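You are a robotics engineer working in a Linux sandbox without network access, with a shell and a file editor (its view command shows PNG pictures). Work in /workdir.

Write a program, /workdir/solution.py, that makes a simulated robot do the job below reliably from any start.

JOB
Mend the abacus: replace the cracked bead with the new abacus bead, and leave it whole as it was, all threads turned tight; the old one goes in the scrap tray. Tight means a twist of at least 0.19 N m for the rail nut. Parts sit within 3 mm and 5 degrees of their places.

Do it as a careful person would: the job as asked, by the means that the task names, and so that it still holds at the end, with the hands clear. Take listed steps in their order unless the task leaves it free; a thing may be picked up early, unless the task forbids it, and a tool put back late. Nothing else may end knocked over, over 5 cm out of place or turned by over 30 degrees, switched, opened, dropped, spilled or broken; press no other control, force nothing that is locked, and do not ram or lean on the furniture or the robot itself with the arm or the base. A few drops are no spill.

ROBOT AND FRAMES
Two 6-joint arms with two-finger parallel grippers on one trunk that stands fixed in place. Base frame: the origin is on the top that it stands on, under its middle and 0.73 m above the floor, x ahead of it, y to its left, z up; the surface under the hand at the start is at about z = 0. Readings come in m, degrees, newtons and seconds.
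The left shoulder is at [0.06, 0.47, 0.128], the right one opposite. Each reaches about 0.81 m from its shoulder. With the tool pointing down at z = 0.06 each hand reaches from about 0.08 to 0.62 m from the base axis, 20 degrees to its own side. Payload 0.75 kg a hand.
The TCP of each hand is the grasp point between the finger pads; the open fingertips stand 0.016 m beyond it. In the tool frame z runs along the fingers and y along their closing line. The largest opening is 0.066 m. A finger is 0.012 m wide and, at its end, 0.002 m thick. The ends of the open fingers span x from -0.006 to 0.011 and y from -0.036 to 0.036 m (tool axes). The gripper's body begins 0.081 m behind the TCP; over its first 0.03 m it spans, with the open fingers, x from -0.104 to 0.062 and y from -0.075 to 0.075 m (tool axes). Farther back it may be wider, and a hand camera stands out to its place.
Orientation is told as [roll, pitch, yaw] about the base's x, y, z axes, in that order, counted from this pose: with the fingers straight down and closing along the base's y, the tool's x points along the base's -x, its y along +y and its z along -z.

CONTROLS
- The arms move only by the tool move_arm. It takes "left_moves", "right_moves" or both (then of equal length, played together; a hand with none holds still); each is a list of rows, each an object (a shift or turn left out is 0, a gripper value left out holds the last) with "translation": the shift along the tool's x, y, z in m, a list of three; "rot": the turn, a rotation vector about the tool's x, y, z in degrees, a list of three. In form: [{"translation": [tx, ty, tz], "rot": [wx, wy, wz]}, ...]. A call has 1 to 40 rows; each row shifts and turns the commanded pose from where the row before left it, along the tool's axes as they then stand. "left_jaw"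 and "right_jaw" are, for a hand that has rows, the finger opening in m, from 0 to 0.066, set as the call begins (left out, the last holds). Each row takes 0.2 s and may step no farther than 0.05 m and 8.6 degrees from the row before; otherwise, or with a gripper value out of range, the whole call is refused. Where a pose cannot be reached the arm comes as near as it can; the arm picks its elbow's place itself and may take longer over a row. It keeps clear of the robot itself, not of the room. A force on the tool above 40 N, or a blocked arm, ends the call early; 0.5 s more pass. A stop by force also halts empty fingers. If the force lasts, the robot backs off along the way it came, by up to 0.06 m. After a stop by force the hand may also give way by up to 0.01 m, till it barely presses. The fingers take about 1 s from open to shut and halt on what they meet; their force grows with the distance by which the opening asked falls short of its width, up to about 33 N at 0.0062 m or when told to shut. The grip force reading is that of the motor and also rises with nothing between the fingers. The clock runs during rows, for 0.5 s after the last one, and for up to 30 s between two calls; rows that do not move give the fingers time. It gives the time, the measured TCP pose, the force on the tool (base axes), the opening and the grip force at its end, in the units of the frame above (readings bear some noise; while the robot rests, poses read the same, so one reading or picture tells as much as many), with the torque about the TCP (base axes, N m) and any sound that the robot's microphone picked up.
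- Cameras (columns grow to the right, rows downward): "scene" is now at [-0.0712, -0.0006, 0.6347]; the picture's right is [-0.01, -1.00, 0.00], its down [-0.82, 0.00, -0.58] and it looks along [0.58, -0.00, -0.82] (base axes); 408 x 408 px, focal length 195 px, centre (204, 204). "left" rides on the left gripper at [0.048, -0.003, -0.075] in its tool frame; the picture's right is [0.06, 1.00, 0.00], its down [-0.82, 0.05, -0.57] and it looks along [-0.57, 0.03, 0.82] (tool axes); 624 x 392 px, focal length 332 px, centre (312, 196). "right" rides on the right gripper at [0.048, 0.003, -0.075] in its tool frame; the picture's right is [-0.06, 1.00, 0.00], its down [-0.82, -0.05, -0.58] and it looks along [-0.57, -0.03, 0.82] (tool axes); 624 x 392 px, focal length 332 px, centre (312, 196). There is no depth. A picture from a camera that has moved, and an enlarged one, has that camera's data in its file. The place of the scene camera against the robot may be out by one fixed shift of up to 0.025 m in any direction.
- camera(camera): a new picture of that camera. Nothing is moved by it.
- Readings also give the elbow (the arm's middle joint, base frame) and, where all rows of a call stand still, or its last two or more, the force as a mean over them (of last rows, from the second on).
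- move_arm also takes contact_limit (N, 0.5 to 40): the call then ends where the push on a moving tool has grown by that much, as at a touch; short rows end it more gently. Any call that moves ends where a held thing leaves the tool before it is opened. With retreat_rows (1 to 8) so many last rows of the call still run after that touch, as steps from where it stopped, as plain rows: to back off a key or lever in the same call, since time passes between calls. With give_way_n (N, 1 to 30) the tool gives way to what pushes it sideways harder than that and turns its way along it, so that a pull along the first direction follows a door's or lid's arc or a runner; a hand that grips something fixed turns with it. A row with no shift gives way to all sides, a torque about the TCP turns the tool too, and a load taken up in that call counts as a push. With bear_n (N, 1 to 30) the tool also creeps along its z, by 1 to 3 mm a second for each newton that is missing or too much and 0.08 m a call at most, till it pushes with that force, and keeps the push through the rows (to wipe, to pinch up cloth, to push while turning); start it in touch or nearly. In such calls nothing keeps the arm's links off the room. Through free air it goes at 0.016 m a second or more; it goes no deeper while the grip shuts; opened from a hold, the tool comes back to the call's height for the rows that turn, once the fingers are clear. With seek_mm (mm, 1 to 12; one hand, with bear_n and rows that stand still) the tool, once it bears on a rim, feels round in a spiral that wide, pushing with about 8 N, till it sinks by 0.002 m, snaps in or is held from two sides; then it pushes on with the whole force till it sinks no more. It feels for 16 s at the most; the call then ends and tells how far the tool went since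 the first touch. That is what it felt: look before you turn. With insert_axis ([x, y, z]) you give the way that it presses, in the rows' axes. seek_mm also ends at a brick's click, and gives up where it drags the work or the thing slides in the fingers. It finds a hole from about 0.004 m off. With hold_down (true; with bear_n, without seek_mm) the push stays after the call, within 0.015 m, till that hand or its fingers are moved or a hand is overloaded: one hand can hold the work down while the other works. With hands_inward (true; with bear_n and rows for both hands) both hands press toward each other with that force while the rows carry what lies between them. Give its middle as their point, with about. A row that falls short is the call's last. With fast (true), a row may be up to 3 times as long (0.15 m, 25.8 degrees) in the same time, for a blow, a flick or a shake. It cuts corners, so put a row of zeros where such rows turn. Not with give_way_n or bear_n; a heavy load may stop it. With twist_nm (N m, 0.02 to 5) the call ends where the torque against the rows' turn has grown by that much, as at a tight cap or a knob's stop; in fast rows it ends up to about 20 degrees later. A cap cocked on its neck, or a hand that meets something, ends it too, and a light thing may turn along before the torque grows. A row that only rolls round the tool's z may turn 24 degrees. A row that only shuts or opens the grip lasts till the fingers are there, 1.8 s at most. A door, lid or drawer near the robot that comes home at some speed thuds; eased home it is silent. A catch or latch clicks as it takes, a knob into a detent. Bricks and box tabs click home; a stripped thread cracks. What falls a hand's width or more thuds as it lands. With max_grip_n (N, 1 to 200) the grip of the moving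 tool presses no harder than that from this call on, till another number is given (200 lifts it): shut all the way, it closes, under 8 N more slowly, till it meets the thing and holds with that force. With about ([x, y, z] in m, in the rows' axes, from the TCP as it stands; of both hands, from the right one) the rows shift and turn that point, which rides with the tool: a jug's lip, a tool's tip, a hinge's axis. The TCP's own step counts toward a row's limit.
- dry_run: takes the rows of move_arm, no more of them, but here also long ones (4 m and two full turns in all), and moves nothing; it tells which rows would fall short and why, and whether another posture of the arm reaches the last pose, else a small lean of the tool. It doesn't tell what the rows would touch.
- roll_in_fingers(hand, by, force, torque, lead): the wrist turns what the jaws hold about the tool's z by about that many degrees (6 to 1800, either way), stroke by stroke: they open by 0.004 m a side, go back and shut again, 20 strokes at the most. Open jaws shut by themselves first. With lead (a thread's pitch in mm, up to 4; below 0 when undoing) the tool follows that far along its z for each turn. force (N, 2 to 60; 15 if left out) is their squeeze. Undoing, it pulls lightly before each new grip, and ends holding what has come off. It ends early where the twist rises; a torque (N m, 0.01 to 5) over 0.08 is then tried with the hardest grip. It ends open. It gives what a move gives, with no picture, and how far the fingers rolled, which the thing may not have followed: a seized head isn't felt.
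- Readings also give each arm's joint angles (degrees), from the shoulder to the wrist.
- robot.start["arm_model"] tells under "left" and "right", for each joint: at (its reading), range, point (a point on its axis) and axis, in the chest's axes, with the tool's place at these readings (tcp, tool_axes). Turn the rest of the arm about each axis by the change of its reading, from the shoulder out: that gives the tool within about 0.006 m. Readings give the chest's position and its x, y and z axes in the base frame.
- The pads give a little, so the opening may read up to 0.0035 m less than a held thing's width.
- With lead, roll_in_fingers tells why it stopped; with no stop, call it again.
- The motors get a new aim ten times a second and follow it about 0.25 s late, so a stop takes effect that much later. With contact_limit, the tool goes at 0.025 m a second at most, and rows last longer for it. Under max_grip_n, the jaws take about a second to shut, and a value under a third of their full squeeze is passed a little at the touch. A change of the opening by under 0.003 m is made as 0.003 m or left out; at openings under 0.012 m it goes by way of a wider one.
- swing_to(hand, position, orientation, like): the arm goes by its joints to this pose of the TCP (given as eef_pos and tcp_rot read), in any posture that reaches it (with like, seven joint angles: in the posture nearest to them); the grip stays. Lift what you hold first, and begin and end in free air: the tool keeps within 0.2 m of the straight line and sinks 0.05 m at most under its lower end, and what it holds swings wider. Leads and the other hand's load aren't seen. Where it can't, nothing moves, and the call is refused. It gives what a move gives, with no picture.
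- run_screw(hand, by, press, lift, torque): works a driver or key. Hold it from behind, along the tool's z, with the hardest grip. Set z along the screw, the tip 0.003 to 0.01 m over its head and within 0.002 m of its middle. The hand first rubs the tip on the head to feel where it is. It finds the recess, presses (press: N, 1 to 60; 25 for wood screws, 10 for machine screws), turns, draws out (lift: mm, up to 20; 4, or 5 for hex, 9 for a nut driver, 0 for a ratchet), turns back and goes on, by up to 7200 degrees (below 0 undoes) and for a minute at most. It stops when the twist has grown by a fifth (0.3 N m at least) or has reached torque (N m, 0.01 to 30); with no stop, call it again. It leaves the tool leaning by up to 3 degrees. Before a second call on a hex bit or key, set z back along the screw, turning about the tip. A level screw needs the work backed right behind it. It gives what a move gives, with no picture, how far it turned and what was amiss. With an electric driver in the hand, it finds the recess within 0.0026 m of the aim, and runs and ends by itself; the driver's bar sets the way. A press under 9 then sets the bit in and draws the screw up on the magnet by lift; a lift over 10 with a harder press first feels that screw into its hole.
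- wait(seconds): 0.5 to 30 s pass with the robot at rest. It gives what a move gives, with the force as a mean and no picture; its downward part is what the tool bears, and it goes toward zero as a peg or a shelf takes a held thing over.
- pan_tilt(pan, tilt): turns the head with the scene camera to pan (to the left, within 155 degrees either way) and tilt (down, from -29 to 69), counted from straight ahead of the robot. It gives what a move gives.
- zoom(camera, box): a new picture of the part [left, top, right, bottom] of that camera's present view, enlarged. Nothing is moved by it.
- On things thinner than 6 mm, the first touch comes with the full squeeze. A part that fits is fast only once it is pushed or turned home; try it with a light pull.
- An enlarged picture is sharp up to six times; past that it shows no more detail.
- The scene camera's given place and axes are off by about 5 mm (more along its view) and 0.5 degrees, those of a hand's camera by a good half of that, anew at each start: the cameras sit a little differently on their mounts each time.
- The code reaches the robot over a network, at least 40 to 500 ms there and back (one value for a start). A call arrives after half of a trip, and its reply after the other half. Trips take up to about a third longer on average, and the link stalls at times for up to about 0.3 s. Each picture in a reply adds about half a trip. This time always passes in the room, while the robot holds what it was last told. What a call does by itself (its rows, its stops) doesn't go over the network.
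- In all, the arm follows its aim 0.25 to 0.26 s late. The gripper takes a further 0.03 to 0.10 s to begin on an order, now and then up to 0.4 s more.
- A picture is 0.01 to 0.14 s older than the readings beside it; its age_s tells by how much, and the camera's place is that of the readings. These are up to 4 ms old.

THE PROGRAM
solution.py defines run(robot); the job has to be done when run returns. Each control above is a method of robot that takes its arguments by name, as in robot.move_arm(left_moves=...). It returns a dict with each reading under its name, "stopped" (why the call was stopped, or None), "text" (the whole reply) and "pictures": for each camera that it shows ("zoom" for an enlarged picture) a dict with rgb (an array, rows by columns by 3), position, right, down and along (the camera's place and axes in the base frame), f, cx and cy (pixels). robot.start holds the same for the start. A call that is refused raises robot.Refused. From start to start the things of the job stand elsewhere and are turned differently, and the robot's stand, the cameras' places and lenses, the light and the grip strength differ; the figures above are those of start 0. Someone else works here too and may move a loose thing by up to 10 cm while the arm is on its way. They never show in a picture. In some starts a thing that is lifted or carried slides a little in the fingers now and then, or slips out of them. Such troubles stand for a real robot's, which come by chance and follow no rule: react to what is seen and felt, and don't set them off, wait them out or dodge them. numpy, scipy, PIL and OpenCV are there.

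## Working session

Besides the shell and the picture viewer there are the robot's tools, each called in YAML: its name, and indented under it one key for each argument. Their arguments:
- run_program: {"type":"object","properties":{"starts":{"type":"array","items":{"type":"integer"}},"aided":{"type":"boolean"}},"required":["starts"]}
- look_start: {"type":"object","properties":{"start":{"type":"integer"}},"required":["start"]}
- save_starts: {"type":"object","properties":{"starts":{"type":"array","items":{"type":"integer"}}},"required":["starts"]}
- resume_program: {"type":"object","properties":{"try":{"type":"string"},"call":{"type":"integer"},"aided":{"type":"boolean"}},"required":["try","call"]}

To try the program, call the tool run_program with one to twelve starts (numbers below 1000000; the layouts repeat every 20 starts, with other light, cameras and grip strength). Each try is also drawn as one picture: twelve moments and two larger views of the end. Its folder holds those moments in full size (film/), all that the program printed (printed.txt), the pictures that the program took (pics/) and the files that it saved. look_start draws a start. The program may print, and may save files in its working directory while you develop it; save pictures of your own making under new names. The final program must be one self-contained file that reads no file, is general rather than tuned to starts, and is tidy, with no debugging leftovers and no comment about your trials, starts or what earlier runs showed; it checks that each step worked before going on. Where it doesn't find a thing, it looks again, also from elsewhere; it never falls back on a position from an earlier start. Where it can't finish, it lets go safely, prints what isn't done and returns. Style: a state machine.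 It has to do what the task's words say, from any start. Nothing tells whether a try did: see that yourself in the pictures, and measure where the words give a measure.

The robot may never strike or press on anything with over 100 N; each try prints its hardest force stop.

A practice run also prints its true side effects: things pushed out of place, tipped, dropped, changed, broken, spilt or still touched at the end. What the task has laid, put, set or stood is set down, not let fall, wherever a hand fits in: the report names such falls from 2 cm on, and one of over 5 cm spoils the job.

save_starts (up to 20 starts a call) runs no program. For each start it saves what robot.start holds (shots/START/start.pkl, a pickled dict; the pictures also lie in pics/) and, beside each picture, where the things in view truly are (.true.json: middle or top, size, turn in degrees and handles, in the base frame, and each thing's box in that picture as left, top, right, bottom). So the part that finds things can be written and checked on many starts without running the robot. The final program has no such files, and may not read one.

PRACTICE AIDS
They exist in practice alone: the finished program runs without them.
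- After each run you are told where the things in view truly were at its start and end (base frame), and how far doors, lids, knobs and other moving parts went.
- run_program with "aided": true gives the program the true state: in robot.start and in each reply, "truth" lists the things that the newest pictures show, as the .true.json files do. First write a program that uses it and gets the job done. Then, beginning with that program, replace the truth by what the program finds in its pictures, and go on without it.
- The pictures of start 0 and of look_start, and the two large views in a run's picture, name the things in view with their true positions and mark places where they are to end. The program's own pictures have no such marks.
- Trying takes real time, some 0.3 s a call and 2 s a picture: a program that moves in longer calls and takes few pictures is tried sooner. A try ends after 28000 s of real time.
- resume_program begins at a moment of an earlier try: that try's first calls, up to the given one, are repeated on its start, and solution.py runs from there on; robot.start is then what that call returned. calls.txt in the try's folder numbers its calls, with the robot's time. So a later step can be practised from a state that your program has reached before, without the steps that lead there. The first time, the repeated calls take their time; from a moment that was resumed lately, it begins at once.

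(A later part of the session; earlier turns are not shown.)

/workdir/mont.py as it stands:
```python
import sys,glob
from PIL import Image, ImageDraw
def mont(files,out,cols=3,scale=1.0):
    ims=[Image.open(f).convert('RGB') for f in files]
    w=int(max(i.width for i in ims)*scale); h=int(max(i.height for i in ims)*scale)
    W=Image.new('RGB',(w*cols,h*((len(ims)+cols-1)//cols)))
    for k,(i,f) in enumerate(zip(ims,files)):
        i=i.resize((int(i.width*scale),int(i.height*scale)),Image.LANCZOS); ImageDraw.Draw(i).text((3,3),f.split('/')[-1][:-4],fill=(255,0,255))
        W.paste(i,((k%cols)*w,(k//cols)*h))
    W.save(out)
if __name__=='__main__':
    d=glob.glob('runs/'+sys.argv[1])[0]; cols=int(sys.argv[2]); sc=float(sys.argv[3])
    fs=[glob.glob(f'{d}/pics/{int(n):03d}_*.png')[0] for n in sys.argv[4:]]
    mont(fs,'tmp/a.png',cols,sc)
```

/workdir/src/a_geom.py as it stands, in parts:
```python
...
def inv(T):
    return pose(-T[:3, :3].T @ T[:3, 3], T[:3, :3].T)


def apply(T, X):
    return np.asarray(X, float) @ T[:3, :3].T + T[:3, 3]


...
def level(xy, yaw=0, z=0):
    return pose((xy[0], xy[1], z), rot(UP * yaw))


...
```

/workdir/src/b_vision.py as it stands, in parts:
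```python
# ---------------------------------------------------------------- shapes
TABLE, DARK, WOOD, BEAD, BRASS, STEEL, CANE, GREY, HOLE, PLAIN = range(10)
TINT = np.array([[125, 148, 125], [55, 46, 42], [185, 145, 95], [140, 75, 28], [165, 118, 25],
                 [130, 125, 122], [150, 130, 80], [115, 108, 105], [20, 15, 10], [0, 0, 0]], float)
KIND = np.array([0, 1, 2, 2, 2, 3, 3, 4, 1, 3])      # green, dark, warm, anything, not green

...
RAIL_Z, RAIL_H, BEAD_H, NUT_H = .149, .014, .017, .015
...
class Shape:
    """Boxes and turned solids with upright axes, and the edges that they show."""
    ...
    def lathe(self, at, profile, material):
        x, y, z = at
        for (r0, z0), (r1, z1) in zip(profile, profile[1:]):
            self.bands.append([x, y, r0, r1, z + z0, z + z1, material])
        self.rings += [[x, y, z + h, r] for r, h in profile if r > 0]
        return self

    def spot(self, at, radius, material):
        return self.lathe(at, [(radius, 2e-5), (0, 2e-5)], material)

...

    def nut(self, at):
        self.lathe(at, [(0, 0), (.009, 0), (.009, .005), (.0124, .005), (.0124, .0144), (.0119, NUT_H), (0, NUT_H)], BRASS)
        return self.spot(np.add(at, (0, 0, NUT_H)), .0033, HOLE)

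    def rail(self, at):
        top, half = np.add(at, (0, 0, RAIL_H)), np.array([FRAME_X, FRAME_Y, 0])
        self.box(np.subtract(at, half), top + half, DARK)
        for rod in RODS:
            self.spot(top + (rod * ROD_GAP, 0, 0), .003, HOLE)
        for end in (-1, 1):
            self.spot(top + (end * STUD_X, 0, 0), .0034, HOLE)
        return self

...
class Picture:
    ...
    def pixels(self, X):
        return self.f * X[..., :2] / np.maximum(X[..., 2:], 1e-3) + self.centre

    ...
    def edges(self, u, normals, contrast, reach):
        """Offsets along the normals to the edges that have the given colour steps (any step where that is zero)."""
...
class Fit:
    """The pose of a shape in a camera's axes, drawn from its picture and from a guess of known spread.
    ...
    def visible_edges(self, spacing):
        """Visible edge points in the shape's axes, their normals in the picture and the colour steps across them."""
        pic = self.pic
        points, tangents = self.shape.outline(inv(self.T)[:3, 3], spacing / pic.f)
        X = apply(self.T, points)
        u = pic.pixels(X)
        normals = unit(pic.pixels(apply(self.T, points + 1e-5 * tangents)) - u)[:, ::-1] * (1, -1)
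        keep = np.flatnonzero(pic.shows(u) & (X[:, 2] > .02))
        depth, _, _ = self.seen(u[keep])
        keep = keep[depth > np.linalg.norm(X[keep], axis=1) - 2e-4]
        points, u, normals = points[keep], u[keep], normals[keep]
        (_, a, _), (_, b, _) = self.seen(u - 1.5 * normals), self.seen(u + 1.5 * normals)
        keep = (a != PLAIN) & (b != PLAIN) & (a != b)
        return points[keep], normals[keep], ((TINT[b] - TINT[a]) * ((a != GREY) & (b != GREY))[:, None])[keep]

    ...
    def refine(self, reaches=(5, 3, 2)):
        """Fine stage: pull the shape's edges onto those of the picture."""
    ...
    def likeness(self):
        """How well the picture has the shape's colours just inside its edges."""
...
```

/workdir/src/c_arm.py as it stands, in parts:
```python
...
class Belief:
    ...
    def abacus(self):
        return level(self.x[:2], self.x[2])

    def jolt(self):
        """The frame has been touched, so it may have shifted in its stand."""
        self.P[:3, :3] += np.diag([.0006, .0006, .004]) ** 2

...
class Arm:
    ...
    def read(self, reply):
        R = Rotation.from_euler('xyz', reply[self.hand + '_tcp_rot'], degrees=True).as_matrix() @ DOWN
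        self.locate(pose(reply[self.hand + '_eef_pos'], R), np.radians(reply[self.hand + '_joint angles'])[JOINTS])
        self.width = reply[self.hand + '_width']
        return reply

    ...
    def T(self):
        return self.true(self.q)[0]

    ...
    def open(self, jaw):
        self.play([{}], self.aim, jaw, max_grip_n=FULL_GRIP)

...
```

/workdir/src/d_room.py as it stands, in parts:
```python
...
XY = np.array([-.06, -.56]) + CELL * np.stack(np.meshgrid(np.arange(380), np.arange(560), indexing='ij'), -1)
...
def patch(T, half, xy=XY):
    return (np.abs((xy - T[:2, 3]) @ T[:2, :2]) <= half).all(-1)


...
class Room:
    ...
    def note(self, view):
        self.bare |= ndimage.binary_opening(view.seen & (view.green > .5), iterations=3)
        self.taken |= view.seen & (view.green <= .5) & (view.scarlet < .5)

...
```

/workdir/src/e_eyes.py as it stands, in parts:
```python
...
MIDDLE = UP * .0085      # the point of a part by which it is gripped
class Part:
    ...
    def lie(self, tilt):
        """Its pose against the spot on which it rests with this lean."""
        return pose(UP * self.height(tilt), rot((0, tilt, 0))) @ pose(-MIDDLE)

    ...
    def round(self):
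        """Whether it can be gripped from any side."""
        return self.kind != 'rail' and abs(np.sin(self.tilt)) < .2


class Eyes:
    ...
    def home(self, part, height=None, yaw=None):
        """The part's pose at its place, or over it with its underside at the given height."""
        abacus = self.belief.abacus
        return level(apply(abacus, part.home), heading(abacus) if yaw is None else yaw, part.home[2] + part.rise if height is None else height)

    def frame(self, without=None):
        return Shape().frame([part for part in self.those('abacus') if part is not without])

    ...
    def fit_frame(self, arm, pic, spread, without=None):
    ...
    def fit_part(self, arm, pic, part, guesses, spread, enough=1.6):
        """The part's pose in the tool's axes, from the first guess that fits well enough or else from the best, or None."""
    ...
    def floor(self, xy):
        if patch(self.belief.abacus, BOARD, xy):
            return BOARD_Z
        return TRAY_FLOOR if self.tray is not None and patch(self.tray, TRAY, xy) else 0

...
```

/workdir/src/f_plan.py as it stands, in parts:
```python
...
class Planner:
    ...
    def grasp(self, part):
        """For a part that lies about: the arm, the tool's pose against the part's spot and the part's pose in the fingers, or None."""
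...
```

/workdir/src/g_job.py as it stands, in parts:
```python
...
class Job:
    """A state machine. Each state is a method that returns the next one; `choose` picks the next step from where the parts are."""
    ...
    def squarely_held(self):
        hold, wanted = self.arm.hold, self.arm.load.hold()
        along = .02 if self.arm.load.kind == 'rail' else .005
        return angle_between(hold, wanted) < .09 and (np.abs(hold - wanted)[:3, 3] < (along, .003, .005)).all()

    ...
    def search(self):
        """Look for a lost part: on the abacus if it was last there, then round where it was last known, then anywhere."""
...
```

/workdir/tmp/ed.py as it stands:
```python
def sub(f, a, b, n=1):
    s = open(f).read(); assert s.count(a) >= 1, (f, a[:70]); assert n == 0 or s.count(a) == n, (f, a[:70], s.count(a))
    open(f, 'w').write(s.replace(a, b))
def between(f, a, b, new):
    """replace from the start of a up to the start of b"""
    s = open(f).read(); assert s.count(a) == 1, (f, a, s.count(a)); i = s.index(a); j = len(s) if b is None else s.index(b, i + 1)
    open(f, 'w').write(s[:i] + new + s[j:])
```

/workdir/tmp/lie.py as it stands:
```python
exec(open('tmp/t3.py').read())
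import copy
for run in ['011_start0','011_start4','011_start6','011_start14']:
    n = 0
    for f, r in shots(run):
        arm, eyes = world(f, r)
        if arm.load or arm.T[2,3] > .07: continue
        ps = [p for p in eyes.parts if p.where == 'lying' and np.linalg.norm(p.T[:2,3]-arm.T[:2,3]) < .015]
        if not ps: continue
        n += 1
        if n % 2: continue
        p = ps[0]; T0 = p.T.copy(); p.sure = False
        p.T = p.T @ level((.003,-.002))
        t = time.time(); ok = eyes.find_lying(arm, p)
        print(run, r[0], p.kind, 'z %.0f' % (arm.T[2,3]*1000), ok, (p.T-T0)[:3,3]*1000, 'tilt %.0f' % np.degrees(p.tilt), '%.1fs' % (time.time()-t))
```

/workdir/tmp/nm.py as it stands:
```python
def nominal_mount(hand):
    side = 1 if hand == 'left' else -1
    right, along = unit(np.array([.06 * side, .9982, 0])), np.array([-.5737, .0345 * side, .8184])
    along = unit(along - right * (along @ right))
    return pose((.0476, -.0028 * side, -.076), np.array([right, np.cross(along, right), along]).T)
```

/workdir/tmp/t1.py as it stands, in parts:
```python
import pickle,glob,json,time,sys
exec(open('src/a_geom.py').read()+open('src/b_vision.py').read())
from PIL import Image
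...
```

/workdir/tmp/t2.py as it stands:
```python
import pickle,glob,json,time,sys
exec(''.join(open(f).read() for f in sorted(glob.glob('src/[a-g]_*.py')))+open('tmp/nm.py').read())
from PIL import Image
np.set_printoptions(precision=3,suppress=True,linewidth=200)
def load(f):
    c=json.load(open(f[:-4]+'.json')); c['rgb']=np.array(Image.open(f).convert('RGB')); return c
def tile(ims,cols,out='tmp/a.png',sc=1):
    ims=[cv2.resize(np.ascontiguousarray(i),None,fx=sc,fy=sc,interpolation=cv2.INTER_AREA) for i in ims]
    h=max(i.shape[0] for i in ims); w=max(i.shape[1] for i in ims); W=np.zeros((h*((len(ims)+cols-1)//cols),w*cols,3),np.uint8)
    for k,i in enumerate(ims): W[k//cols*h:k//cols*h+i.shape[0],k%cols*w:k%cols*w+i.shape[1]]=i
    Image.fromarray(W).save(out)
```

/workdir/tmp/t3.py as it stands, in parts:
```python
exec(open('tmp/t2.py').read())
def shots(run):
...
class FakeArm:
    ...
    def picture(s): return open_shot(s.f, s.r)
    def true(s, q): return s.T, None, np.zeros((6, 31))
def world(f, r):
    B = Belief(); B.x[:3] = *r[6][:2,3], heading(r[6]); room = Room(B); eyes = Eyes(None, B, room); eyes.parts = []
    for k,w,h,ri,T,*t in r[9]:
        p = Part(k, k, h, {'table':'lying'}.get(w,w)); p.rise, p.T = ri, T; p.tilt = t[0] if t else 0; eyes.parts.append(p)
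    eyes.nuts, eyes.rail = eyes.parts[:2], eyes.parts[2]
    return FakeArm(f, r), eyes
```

```bash
cd /workdir && cat > tmp/lie2.py <<'E'
exec(open('tmp/t3.py').read())
def draw(pic, fit):
    im = pic.rgb.astype(np.uint8).copy(); c = pic.pixels(apply(fit.T, MIDDLE)).astype(int); h = 70
    im = cv2.copyMakeBorder(im, h,h,h,h, cv2.BORDER_CONSTANT)[c[1]:c[1]+2*h, c[0]:c[0]+2*h]; im = cv2.resize(im, None, fx=2, fy=2, interpolation=cv2.INTER_CUBIC)
    P, N, C = fit.visible_edges(4); u = pic.pixels(apply(fit.T, P)); o, s = pic.edges(u, N, C, 2)
    for a, ok in zip(((u - c + h + .25)*2).round().astype(int), (np.abs(o)<1.2)&(s>3)): cv2.circle(im, tuple(a.tolist()), 1, (0,255,255) if ok else (255,0,255), -1)
    return im
ims = []
for run, ns in [('011_start0',[49]),('011_start4',[45,110]),('011_start6',[48]),('011_start14',[55,125])]:
    for f, r in shots(run):
        if r[0] not in ns: continue
        arm, eyes = world(f, r); pic = arm.picture()
        p = [p for p in eyes.parts if p.where == 'lying' and np.linalg.norm(p.T[:2,3]-arm.T[:2,3]) < .015][0]
        for tilt in (0, np.pi):
            g = inv(arm.eye) @ p.T @ p.lie(tilt)
            fit = Fit(pic, p.shape, g, [.005,.005,.004,.01,.01,1e-4], [], MIDDLE).search().refine()
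            print(run, r[0], tilt, '%.2f %d %.2f' % (fit.share, fit.count, fit.likeness()), fit.offset[:3]*1000); ims.append(draw(pic, fit))
tile(ims, 4)
E
python3 tmp/lie2.py
```

```text
011_start0 49 0 0.78 76 1.00 [-0.601  0.152 -1.49 ]
011_start0 49 3.141592653589793 0.82 45 1.00 [-0.243  0.227 -1.012]
011_start4 45 0 0.78 78 1.00 [-0.405  0.318 -0.042]
011_start4 45 3.141592653589793 0.73 41 1.00 [-0.652  0.385 -1.838]
011_start4 110 0 0.78 78 0.97 [ 1.747  1.07  -0.36 ]
011_start4 110 3.141592653589793 0.82 46 0.97 [-2.464  1.169 -2.277]
011_start6 48 0 0.71 72 1.00 [-0.146  0.523  0.493]
011_start6 48 3.141592653589793 0.81 47 1.00 [-1.67   0.543 -1.644]
011_start14 55 0 0.77 79 1.00 [-2.799  0.938  3.004]
011_start14 55 3.141592653589793 0.82 45 1.00 [ 1.078  0.878 -3.97 ]
011_start14 125 0 0.76 87 0.99 [-0.329  0.447 -0.169]
011_start14 125 3.141592653589793 0.78 58 1.00 [-1.262  0.45  -1.844]
```

View /workdir/tmp/a.png

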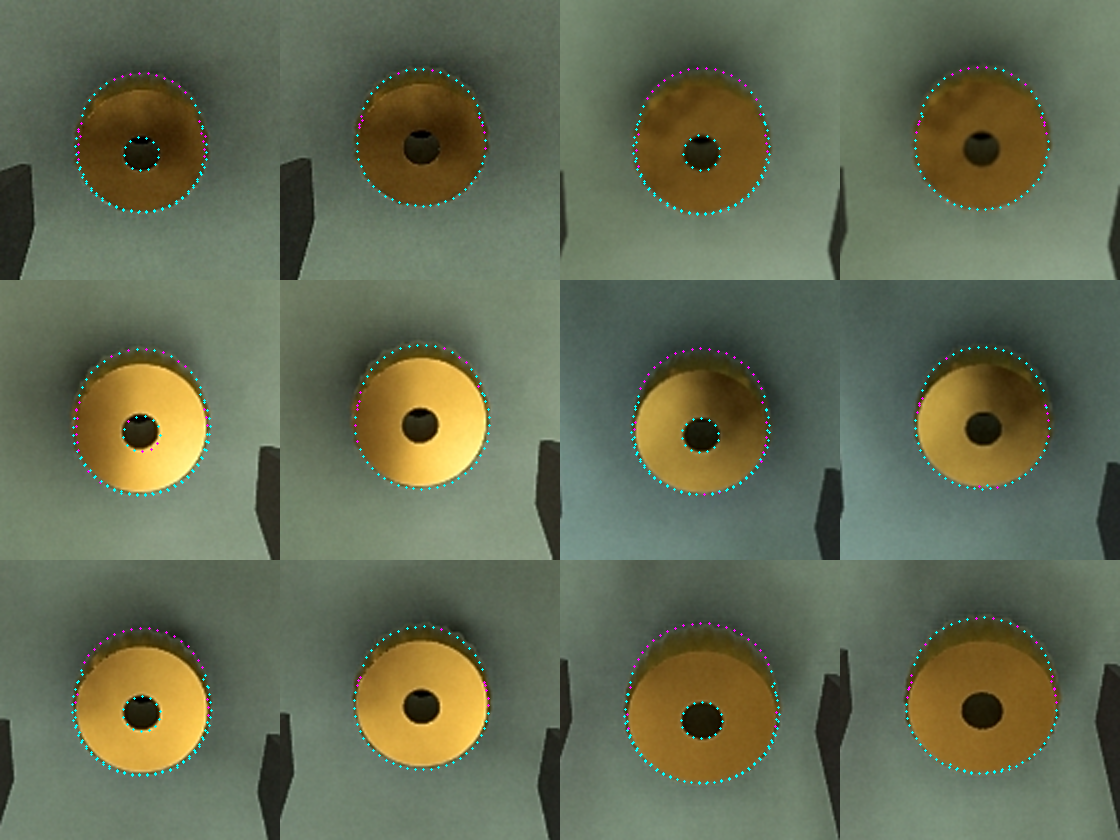

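```bash
cd /workdir && python3 - <<'E'
exec(open('tmp/ed.py').read())
sub('src/b_vision.py', "        return self.spot(np.add(at, (0, 0, NUT_H)), .0033, HOLE)", "        return self.spot(np.add(at, (0, 0, NUT_H)), .0033, HOLE).spot(np.add(at, (0, 0, -4e-5)), .0033, HOLE)")
E
python3 tmp/lie2.py; cp tmp/a.png tmp/b.png; grep -n "lost\|SEARCH" runs/012_start*/log.txt runs/011_start*/log.txt | head -20; ls runs/012_start12 | head -80 | tr '\n' ' '
```

```text
011_start0 49 0 0.77 75 1.00 [-0.591  0.153 -1.533]
011_start0 49 3.141592653589793 0.66 45 0.98 [-0.219  0.245 -1.032]
011_start4 45 0 0.78 78 1.00 [-0.406  0.319 -0.06 ]
011_start4 45 3.141592653589793 0.60 42 1.00 [-0.49   0.335 -2.167]
011_start4 110 0 0.78 78 0.97 [ 1.746  1.07  -0.378]
011_start4 110 3.141592653589793 0.70 49 0.98 [-2.44   1.163 -2.325]
011_start6 48 0 0.71 72 1.00 [-0.152  0.523  0.484]
011_start6 48 3.141592653589793 0.65 47 0.99 [-1.701  0.52  -1.574]
011_start14 55 0 0.78 80 1.00 [-2.8    0.937  2.987]
011_start14 55 3.141592653589793 0.65 45 0.99 [ 1.074  0.886 -3.965]
011_start14 125 0 0.76 87 0.99 [-0.329  0.447 -0.189]
011_start14 125 3.141592653589793 0.67 60 0.98 [-1.248  0.453 -1.861]
runs/012_start0/log.txt:467: 523.2 SEARCH far rail nut left
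runs/012_start12/log.txt:309: 419.4 SEARCH far rail nut right
runs/012_start5/log.txt:121: 194.0 SEARCH far rail nut left
runs/011_start0/log.txt:21:  27.1 SEARCH new bead left
runs/011_start0/log.txt:348: 461.2 SEARCH cracked bead left
runs/011_start0/log.txt:360: 478.0 SEARCH cracked bead right
runs/011_start0/log.txt:367: 484.9 SEARCH cracked bead right
runs/011_start0/log.txt:379: 501.8 SEARCH cracked bead left
runs/011_start0/log.txt:386: 509.9 SEARCH cracked bead left
runs/011_start14/log.txt:21:  24.0 SEARCH new bead left
runs/011_start14/log.txt:588: 712.4 SEARCH near rail nut left
runs/011_start14/log.txt:607: 731.9 SEARCH near rail nut left
runs/011_start4/log.txt:21:  27.1 SEARCH new bead right
runs/011_start6/log.txt:22:  24.1 SEARCH new bead left
calls.txt film film.png log.pkl log.txt pics printed.txt room.png solution.py v001.jpg v002.jpg v003.jpg v004.jpg v005.jpg v006.jpg v007.jpg v008.jpg v009.jpg v010.jpg v011.jpg v012.jpg v013.jpg v014.jpg v015.jpg v016.jpg v017.jpg v018.jpg v019.jpg v020.jpg v021.jpg v022.jpg v023.jpg v024.jpg v025.jpg v026.jpg v027.jpg v028.jpg v029.jpg v030.jpg v031.jpg v032.jpg v033.jpg v034.jpg v035.jpg v036.jpg v037.jpg v038.jpg v039.jpg v040.jpg v041.jpg v042.jpg v043.jpg v044.jpg v045.jpg v046.jpg v047.jpg v048.jpg v049.jpg v050.jpg v051.jpg v052.jpg v053.jpg v054.jpg v055.jpg v056.jpg v057.jpg v058.jpg v059.jpg 
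```

View /workdir/tmp/b.png

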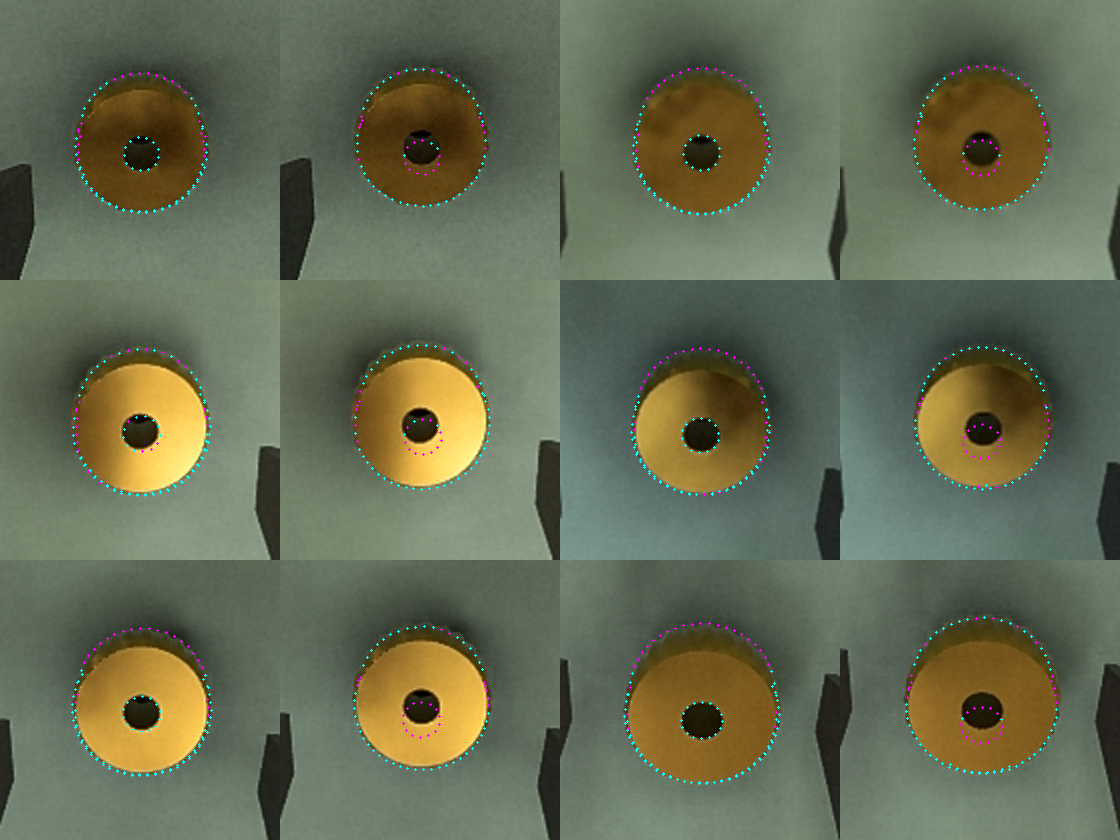

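```bash
cd /workdir && python3 - <<'E'
from mont import mont
mont(['runs/012_start12/v%03d.jpg'%k for k in (52,53,54,56)]+['runs/012_start5/v%03d.jpg'%k for k in (26,27,28,29)]+['runs/011_start14/v%03d.jpg'%k for k in (119,)],'tmp/a.png',3,.75)
E
```

```text
(no output)
```

View /workdir/tmp/a.png

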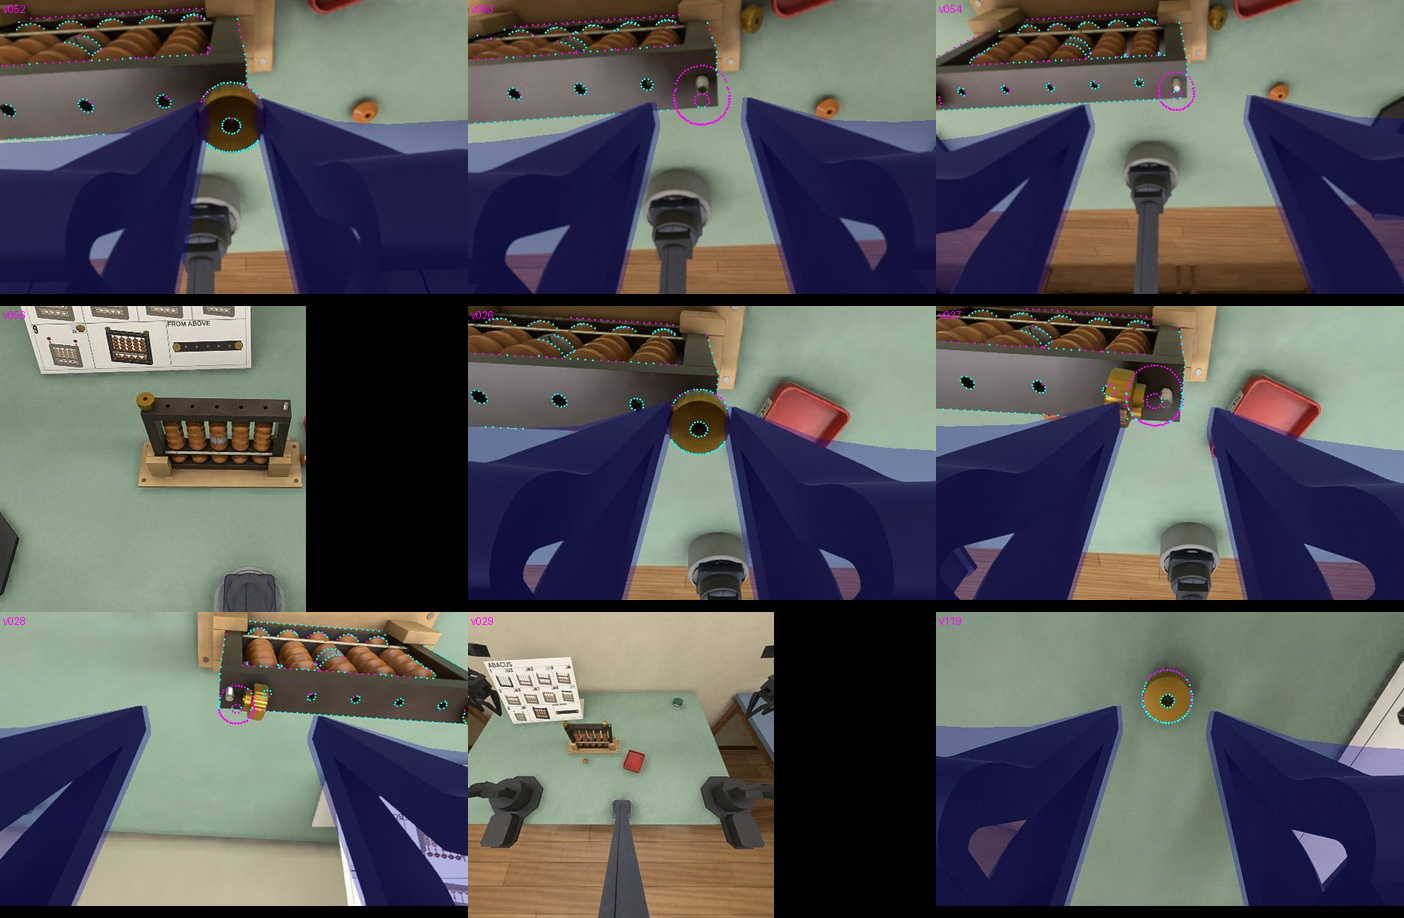

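```bash
cd /workdir && cat > tmp/rise.py <<'E'
exec(open('tmp/t3.py').read())
out = []
for run in ['011_start0','011_start4','011_start6','011_start14']:
    for f, r in shots(run):
        arm, eyes = world(f, r)
        if arm.load: continue
        for nut in eyes.nuts:
            if nut.where == 'stud' and np.linalg.norm(eyes.home(nut)[:2,3]-arm.T[:2,3]) < .01:
                pic = arm.picture(); eyes.belief.jolt()
                fit = eyes.fit_frame(arm, pic, np.array([.002,.002,.003,.01,.015,.008]), nut)
                seen = eyes.fit_part(arm, pic, nut, [inv(arm.T) @ eyes.home(nut)], [.002, .002, .003, .02, .02, 1e-4])
                out.append(np.full(3, np.nan) if seen is None or fit is None else ((inv(arm.mount @ fit.T) @ seen)[:3,3] - nut.home)*1000)
out = np.array(out); np.save(sys.argv[1], out); print(len(out), np.isnan(out[:,0]).sum(), np.nanmean(out,0), np.nanstd(out,0))
E
python3 tmp/rise.py tmp/r0.npy; cp src/b_vision.py tmp/b_old.py; python3 - <<'E'
exec(open('tmp/ed.py').read())
f='src/b_vision.py'
sub(f, "TABLE, DARK, WOOD, BEAD, BRASS, STEEL, CANE, GREY, HOLE, PLAIN = range(10)", "TABLE, DARK, WOOD, BEAD, BRASS, KNURL, STEEL, CANE, GREY, HOLE, PLAIN = range(11)")
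sub(f, "[165, 118, 25],\n", "[165, 118, 25], [110, 85, 20],\n")
sub(f, "KIND = np.array([0, 1, 2, 2, 2, 3, 3, 4, 1, 3])      #", "KIND = np.array([0, 1, 2, 2, 2, 2, 3, 3, 4, 1, 3])      #")
between(f, "    def nut(self, at):", "    def rail(", '''    def nut(self, at):
        for radius, low, high in ((.009, 0, .005), (.0122, .005, NUT_H)):
            self.lathe(at, [(radius, low), (radius, high)], KNURL)
            self.bands += [[*at[:2], 0, radius, at[2] + z, at[2] + z, BRASS] for z in (low, high)]
        return self.spot(np.add(at, (0, 0, NUT_H)), .0033, HOLE).spot(np.add(at, (0, 0, -4e-5)), .0033, HOLE)

''')
sub(f, "        return points[keep], normals[keep], ((TINT[b] - TINT[a]) * ((a != GREY) & (b != GREY))[:, None])[keep]",
"        signed = (a != GREY) & (b != GREY) & ~np.isin([a, b], (BRASS, KNURL)).all(0)\n        return points[keep], normals[keep], ((TINT[b] - TINT[a]) * signed[:, None])[keep]")
E
python3 tmp/rise.py tmp/r1.npy; python3 -c "
import numpy as np; a=np.load('tmp/r0.npy'); b=np.load('tmp/r1.npy'); print(np.nanmean(b-a,0), np.nanstd(b-a,0))"; python3 tmp/lie2.py
```

```text
140 0 [ 0.078 -0.182  2.553] [0.318 0.523 2.041]
140 0 [ 0.077 -0.223  1.901] [0.319 0.517 2.102]
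[-0.00119186 -0.04179719 -0.65140897] [0.08383243 0.12995042 0.19692812]
011_start0 49 0 0.77 65 0.97 [-0.402  0.143 -2.169]
011_start0 49 3.141592653589793 0.62 68 0.97 [ 0.294  0.183 -2.53 ]
011_start4 45 0 0.73 61 0.93 [ 0.26   0.382 -1.776]
011_start4 45 3.141592653589793 0.45 49 0.97 [-0.522  0.449 -2.57 ]
011_start4 110 0 0.88 76 0.94 [ 1.725  1.024 -0.684]
011_start4 110 3.141592653589793 0.66 73 0.97 [-1.787  1.088 -4.161]
011_start6 48 0 0.81 70 0.98 [ 1.027  0.629 -1.88 ]
011_start6 48 3.141592653589793 0.55 67 0.99 [-1.096  0.589 -3.055]
011_start14 55 0 0.84 71 0.97 [-1.884  0.925  0.917]
011_start14 55 3.141592653589793 0.56 64 0.98 [ 1.786  0.94  -5.743]
011_start14 125 0 0.79 79 0.99 [ 1.128  0.493 -2.716]
011_start14 125 3.141592653589793 0.52 73 0.99 [-1.112  0.468 -2.362]
```

View /workdir/tmp/a.png

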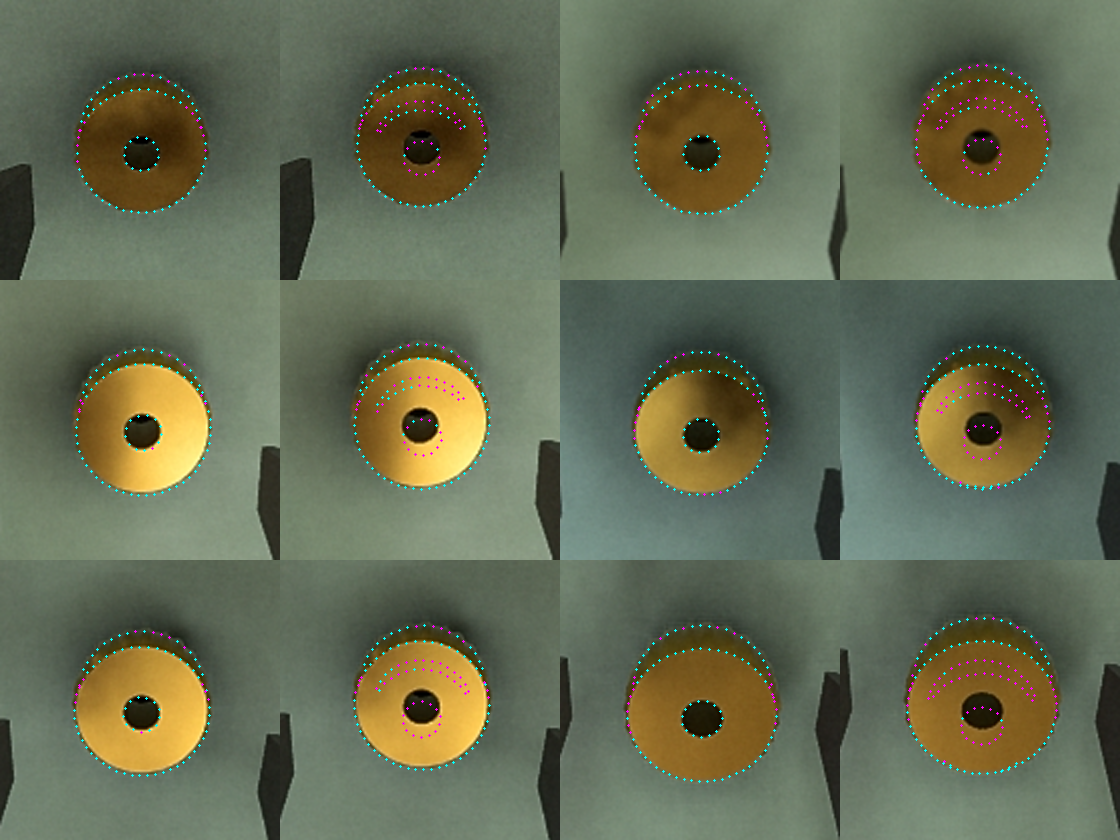

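```bash
cd /workdir && python3 - <<'E'
exec(open('tmp/ed.py').read())
f='src/b_vision.py'
between(f, "    def nut(self, at):", "    def rail(", '''    def nut(self, at):
        profile = [(0, 0), (.009, 0), (.009, .005), (.0125, .005), (.0125, .0144), (.012, NUT_H), (0, NUT_H)]
        self.lathe(at, profile, [BRASS, KNURL, BRASS, KNURL, KNURL, BRASS])
        return self.spot(np.add(at, (0, 0, NUT_H)), .0033, HOLE).spot(np.add(at, (0, 0, -4e-5)), .0033, HOLE)

''')
between(f, "    def lathe(self", "        self.rings +=", '''    def lathe(self, at, profile, materials):
        x, y, z = at
        for (r0, z0), (r1, z1), material in zip(profile, profile[1:], np.resize(materials, len(profile))):
            self.bands.append([x, y, r0, r1, z + z0, z + z1, material])
''')
E
python3 tmp/rise.py tmp/r1.npy; python3 -c "
import numpy as np; a=np.load('tmp/r0.npy'); b=np.load('tmp/r1.npy'); print(np.nanmean(b-a,0), np.nanstd(b-a,0)); print(np.sort(a[:,2])[:40].round(1)); print(np.sort(b[:,2])[:40].round(1))"; python3 tmp/lie2.py
```

```text
140 0 [ 0.096 -0.338  2.037] [0.315 0.645 2.089]
[ 0.0172843  -0.15668023 -0.51574833] [0.03502243 0.22589398 0.16680877]
[-1.1 -0.9 -0.8 -0.8 -0.7 -0.7 -0.7 -0.6 -0.6 -0.6 -0.5 -0.4 -0.4 -0.4
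 -0.4 -0.3 -0.3 -0.2 -0.1 -0.1 -0.1 -0.  -0.  -0.   0.   0.1  0.1  0.2
  0.4  0.5  0.6  0.6  0.6  0.7  0.7  0.7  0.7  0.9  0.9  0.9]
[-1.6 -1.6 -1.5 -1.5 -1.5 -1.5 -1.4 -1.2 -1.2 -1.2 -1.1 -1.1 -1.  -1.
 -1.  -1.  -1.  -1.  -0.8 -0.7 -0.7 -0.6 -0.6 -0.5 -0.5 -0.5 -0.4 -0.4
 -0.1 -0.   0.1  0.1  0.2  0.2  0.3  0.3  0.3  0.4  0.4  0.4]
011_start0 49 0 0.79 93 0.96 [-0.894  0.133 -1.105]
011_start0 49 3.141592653589793 0.63 69 0.96 [-0.663  0.231 -0.   ]
011_start4 45 0 0.73 88 0.94 [-0.233  0.325 -0.628]
011_start4 45 3.141592653589793 0.43 48 0.94 [ 0.044  0.324 -2.869]
011_start4 110 0 0.82 99 0.94 [1.346 0.987 0.097]
011_start4 110 3.141592653589793 0.68 75 0.96 [-2.672  1.088 -1.649]
011_start6 48 0 0.72 88 0.97 [ 0.401  0.562 -0.669]
011_start6 48 3.141592653589793 0.57 66 0.98 [-2.132  0.654 -0.712]
011_start14 55 0 0.84 104 0.96 [-2.398  0.945  1.98 ]
011_start14 55 3.141592653589793 0.61 69 0.98 [ 0.849  0.901 -3.289]
011_start14 125 0 0.80 111 0.98 [ 0.371  0.477 -1.4  ]
011_start14 125 3.141592653589793 0.58 83 0.98 [-2.076  0.492 -0.53 ]
```

```bash
cd /workdir && cat > tmp/rise2.py <<'E'
exec(open('tmp/t3.py').read())
data = []
for run in ['011_start0','011_start4','011_start6','011_start14']:
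    for f, r in shots(run)[::2]:
        arm, eyes = world(f, r)
        if arm.load: continue
        for nut in eyes.nuts:
            if nut.where == 'stud' and np.linalg.norm(eyes.home(nut)[:2,3]-arm.T[:2,3]) < .01:
                pic = arm.picture()
                fit = eyes.fit_frame(arm, pic, np.array([.002,.002,.003,.01,.015,.008]), nut)
                data.append((arm, eyes, nut, pic, fit))
def model(r, low, hole, top=None):
    s = Shape(); prof = [(0,0),(.009,0),(.009,low),(r,low),(r,NUT_H),(0,NUT_H)]; m=[BRASS,KNURL,BRASS,KNURL,BRASS]
    if top: prof[4:5] = [(r,.0144),(top,NUT_H)]; m = [BRASS]*6
    return s.lathe((0,0,0), prof, m).spot((0,0,NUT_H), hole, HOLE)
base = None
for args in [(.0124,.005,.0033,.0119),(.0122,.005,.0033),(.0120,.005,.0033),(.0121,.005,.0033),(.0121,.004,.0033),(.0121,.006,.0033),(.0121,.005,.0031),(.0123,.004,.0033)]:
    sh = model(*args); out = []
    for arm, eyes, nut, pic, fit in data:
        ab = inv(arm.eye) @ eyes.belief.abacus
        F = Fit(pic, sh, inv(arm.eye) @ eyes.home(nut), [.002,.002,.003,.02,.02,1e-4], [(eyes.frame(nut), ab)], MIDDLE).refine((8,5,3,2))
        out.append(np.r_[((inv(fit.T) @ F.T)[:3,3]-nut.home)*1000, F.share, np.degrees(np.linalg.norm(F.offset[3:]))])
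    out = np.array(out); base = out if base is None else base
    print(args, out.mean(0), 'sd xy', out[:,:2].std(0), 'dz %.2f +- %.2f' % ((out-base)[:,2].mean(), (out-base)[:,2].std()))
E
python3 tmp/rise2.py
```

```text
(0.0124, 0.005, 0.0033, 0.0119) [ 0.077 -0.167  2.577  0.852  0.315] sd xy [0.309 0.535] dz 0.00 +- 0.00
(0.0122, 0.005, 0.0033) [ 0.073 -0.216  1.925  0.839  1.626] sd xy [0.313 0.533] dz -0.65 +- 0.18
(0.012, 0.005, 0.0033) [0.041 0.126 3.049 0.836 1.429] sd xy [0.321 0.498] dz 0.47 +- 0.15
(0.0121, 0.005, 0.0033) [ 0.057 -0.045  2.486  0.839  1.527] sd xy [0.316 0.445] dz -0.09 +- 0.16
(0.0121, 0.004, 0.0033) [ 0.074 -0.345  1.952  0.846  0.793] sd xy [0.32  0.662] dz -0.63 +- 0.18
(0.0121, 0.006, 0.0033) [0.035 0.29  3.015 0.806 2.097] sd xy [0.321 0.551] dz 0.44 +- 0.29
(0.0121, 0.005, 0.0031) [0.05  0.004 2.644 0.828 1.604] sd xy [0.319 0.451] dz 0.07 +- 0.17
(0.0123, 0.004, 0.0033) [ 0.11  -0.693  0.803  0.852  0.988] sd xy [0.322 1.117] dz -1.77 +- 0.22
```

```bash
cd /workdir && python3 - <<'E'
exec(open('tmp/ed.py').read())
f='src/b_vision.py'
between(f, "        profile = [(0, 0), (.009, 0)", "        return self.spot(np.add(at, (0, 0, NUT_H))", '''        profile = [(0, 0), (.009, 0), (.009, .005), (.0121, .005), (.0121, NUT_H), (0, NUT_H)]
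        self.lathe(at, profile, [BRASS, KNURL])
''')
E
python3 tmp/lie.py 2>&1 | grep "nut\|False"; ls shots | tr '\n' ' '; python3 - <<'E'
import json,glob
f=sorted(glob.glob('/workdir/shots/0/pics/*scene*.true.json'))[0]; d=json.load(open(f)); print(json.dumps(d)[:1500])
E
```

```text
011_start0 49 nut z 56 True [ 0.756 -0.116  0.   ] tilt -0 2.6s
011_start0 81 cracked z 56 False [-3.598  0.232  0.   ] tilt 0 3.4s
011_start4 45 nut z 57 True [-0.191 -0.317  0.   ] tilt 0 2.6s
011_start4 110 nut z 55 True [-1.015  1.423  0.   ] tilt -0 2.7s
011_start4 123 nut z 55 True [-0.572 -0.887  0.   ] tilt -0 2.8s
011_start6 48 nut z 54 True [ 0.198 -0.872  0.   ] tilt -0 2.7s
011_start6 112 nut z 55 True [0.833 1.73  0.   ] tilt -0 2.9s
011_start6 128 nut z 62 True [ 1.331 -0.192  0.   ] tilt -0 2.7s
011_start14 55 nut z 51 True [2.403 0.293 0.   ] tilt -0 2.3s
011_start14 112 nut z 55 True [-0.095  0.327  0.   ] tilt -0 2.3s
011_start14 116 nut z 58 True [0.612 0.218 0.   ] tilt -0 2.4s
011_start14 119 nut z 55 True [1.136 0.925 0.   ] tilt -0 2.6s
011_start14 123 nut z 68 True [0.449 0.389 0.   ] tilt -0 2.6s
011_start14 125 nut z 31 True [ 0.663 -0.579  0.   ] tilt 0 2.6s
011_start14 136 nut z 54 True [-0.727  0.411  0.   ] tilt -0 2.4s
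011_start14 154 nut z 58 True [ 0.916 -0.009  0.   ] tilt -0 2.5s
0 1 10 11 12 13 14 15 16 17 18 19 2 3 4 5 6 7 8 9 {"time_s": 0.0, "things": [{"name": "abacus bead", "centre": [0.338, 0.168, 0.033], "size": [0.029, 0.029, 0.017], "yaw": -90.0, "tilt": 0, "foot_top_z": [0.024, 0.041]}, {"name": "abacus bead", "centre": [0.338, 0.134, 0.033], "size": [0.029, 0.029, 0.017], "yaw": -90.0, "tilt": 0, "foot_top_z": [0.024, 0.041]}, {"name": "abacus bead", "centre": [0.338, 0.1, 0.033], "size": [0.029, 0.029, 0.017], "yaw": -90.0, "tilt": 0, "foot_top_z": [0.024, 0.041]}, {"name": "abacus bead", "centre": [0.338, 0.066, 0.033], "size": [0.029, 0.029, 0.017], "yaw": -90.0, "tilt": 0, "foot_top_z": [0.024, 0.041]}, {"name": "abacus bead", "centre": [0.338, 0.032, 0.033], "size": [0.029, 0.029, 0.017], "yaw": -90.0, "tilt": 0, "foot_top_z": [0.024, 0.041]}, {"name": "abacus beam", "centre": [0.338, 0.1, 0.059], "size": [0.175, 0.024, 0.012], "yaw": -90.0, "tilt": 0, "foot_top_z": [0.053, 0.065], "box": [150, 197, 200, 204]}, {"name": "abacus bead", "centre": [0.338, 0.168, 0.074], "size": [0.029, 0.029, 0.017], "yaw": -90.0, "tilt": 0, "foot_top_z": [0.065, 0.082]}, {"name": "abacus bead", "centre": [0.338, 0.168, 0.091], "size": [0.029, 0.029, 0.017], "yaw": -90.0, "tilt": 0, "foot_top_z": [0.082, 0.099]}, {"name": "abacus bead", "centre": [0.338, 0.168, 0.108], "size": [0.029, 0.029, 0.017], "yaw": -90.0, "tilt": 0, "foot_top_z": [0.099, 0.116]}, {"name": "abacus bead", "centre": [0.338, 0.168, 0.125], "size": [0.029, 0.029, 0.017], "yaw": -90.0, "tilt": 0, "foot_top_z": [0.116, 0.133], "box": [1
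```

```bash
cd /workdir && cat > tmp/plan.py <<'E'
exec(open('tmp/t2.py').read())
import collections
class R:
    class Refused(Exception): pass
    def __init__(s, n): s.start = pickle.load(open(f'shots/{n}/start.pkl','rb'))
rng = np.random.default_rng(int(sys.argv[1])); res = collections.Counter()
for n, c in [(0,(.338,.1)),(3,(.188,.15)),(4,(.288,0)),(12,(.238,.05))]:
    job = Job(R(n)); job.belief.x[:3] = *c, -np.pi/2; job.room.bare[:] = (XY[...,0] > -.03) & (XY[...,0] < .6)
    leaf = patch(level((.52,.25)), (.08,.17)); job.room.taken |= leaf; job.room.bare &= ~leaf
    eyes, plan = job.eyes, job.plan; eyes.tray = level((.3,-.2))
    w = min(job.arms, key=lambda arm: np.linalg.norm(job.belief.abacus[:3,3] - arm.chain.shoulder))
    for p in eyes.parts: p.arm = w
    for k in range(int(sys.argv[2])):
        part = [eyes.nuts[0], eyes.nuts[1], eyes.beads[0,3]][k % 3]
        while True:
            xy = eyes.home(part)[:2,3] + rng.normal(0, .07, 2)
            loc = np.abs(apply(inv(job.belief.abacus), np.r_[xy,0]))
            if xy[0] > .06 and xy[0] < .42 and not (loc[0] < .117+.013 and loc[1] < .027+.013): break
        tilt = rng.choice([0, np.pi/2, np.pi/2, np.pi]) if part.kind == 'nut' else rng.choice([0, .7, np.pi/2])
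        part.where, part.T, part.tilt = 'lying', level(xy, rng.uniform(-3.14,3.14), eyes.floor(xy)), tilt
        seq = ['%s %.0f' % (part.kind, np.degrees(tilt))]; t = time.time(); end = 'loop'
        for step_ in range(6):
            g = plan.grasp(part)
            if g is None: end = 'nograsp'; break
            arm, grip, hold = g; arm.load, arm.hold, part.where = part, hold, 'hand'; job.arm = arm
            seq.append('%s p%.0f' % (arm.hand[0], np.degrees(np.arccos(-(part.T @ grip)[2,2]))))
            if arm is part.arm and job.squarely_held(): end = 'ok'; arm.load = None; break
            spot = plan.spot(arm, eyes.home(part)[:2,3]); arm.load = None
            if spot is None: end = 'nospot'; break
            part.note(spot); part.where = 'lying'; part.T[2,3] = 0
            seq.append('down %.0f' % np.degrees(part.tilt))
            part.tilt = np.round(part.tilt / (np.pi/2)) * np.pi/2
        part.where = 'abacus'; res[end] += 1
        print(n, (apply(inv(job.belief.abacus), np.r_[xy,0])[:2]*1000).round(), end, seq, '%.1fs' % (time.time()-t))
print(res)
E
python3 tmp/plan.py 0 9
```

```text
0 [-103.   45.] nograsp ['nut 0'] 0.1s
0 [185. -49.] ok ['nut 180', 'l p20', 'down 118', 'l p42', 'down -11', 'l p0'] 1.0s
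0 [163.   3.] ok ['bead 40', 'r p18', 'down 21', 'l p2'] 0.6s
0 [-58. -51.] nograsp ['nut 0'] 0.1s
0 [ 71. -47.] nograsp ['nut 90'] 0.1s
0 [ 65. -52.] nograsp ['bead 40'] 0.1s
0 [-151.   -9.] nograsp ['nut 90'] 0.1s
0 [77. 55.] nograsp ['nut 90'] 0.1s
0 [-28. -90.] nograsp ['bead 90'] 0.1s
3 [-50. -83.] nograsp ['nut 90'] 0.1s
3 [-26. -82.] nograsp ['nut 90'] 0.1s
3 [-44.  92.] ok ['bead 40', 'l p18', 'down 21', 'l p2'] 0.6s
3 [-144.    4.] nograsp ['nut 90'] 0.1s
3 [188. 128.] ok ['nut 90', 'l p20', 'down 90', 'l p42', 'down -11', 'l p0'] 0.9s
3 [-3. 65.] ok ['bead 40', 'l p35'] 0.1s
3 [-70. -44.] nograsp ['nut 90'] 0.1s
3 [ 52. -89.] nograsp ['nut 0'] 0.1s
3 [-118.  -53.] nograsp ['bead 0'] 0.1s
4 [-66. 110.] ok ['nut 180', 'r p37', 'down 101', 'r p42', 'down -11', 'l p0'] 1.1s
4 [85. 72.] ok ['nut 180', 'r p42', 'down 101', 'r p42', 'down -11', 'l p0'] 1.2s
4 [ 98. -94.] ok ['bead 90', 'r p8', 'down 90', 'r p35', 'down 13', 'l p2'] 1.0s
4 [-6. 61.] ok ['nut 180', 'r p20', 'down 118', 'r p42', 'down -11', 'l p0'] 1.1s
4 [254.  43.] ok ['nut 90', 'r p30', 'down 23', 'l p0'] 0.6s
4 [-99. -53.] nograsp ['bead 0'] 0.1s
4 [-178.   59.] ok ['nut 180', 'l p37', 'down 101', 'l p42', 'down -11', 'l p0'] 1.0s
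4 [196.   5.] ok ['nut 180', 'r p42', 'down 101', 'r p42', 'down -11', 'l p0'] 1.1s
4 [100. -54.] nograsp ['bead 90'] 0.1s
12 [-23. -72.] nograsp ['nut 90'] 0.1s
12 [15. 98.] ok ['nut 0', 'l p0'] 0.1s
12 [   8. -133.] nograsp ['bead 40'] 0.1s
12 [-76.  76.] nograsp ['nut 90'] 0.1s
12 [  75. -104.] nograsp ['nut 90'] 0.1s
12 [168. -83.] ok ['bead 40', 'r p2', 'down 0', 'l p2'] 0.5s
12 [-93. 127.] ok ['nut 180', 'l p37', 'down 101', 'l p42', 'down -11', 'l p0'] 0.9s
12 [ -19. -104.] nograsp ['nut 90'] 0.1s
12 [135.  72.] ok ['bead 0', 'r p18', 'down 0', 'l p2'] 0.6s
Counter({'nograsp': 20, 'ok': 16})
```

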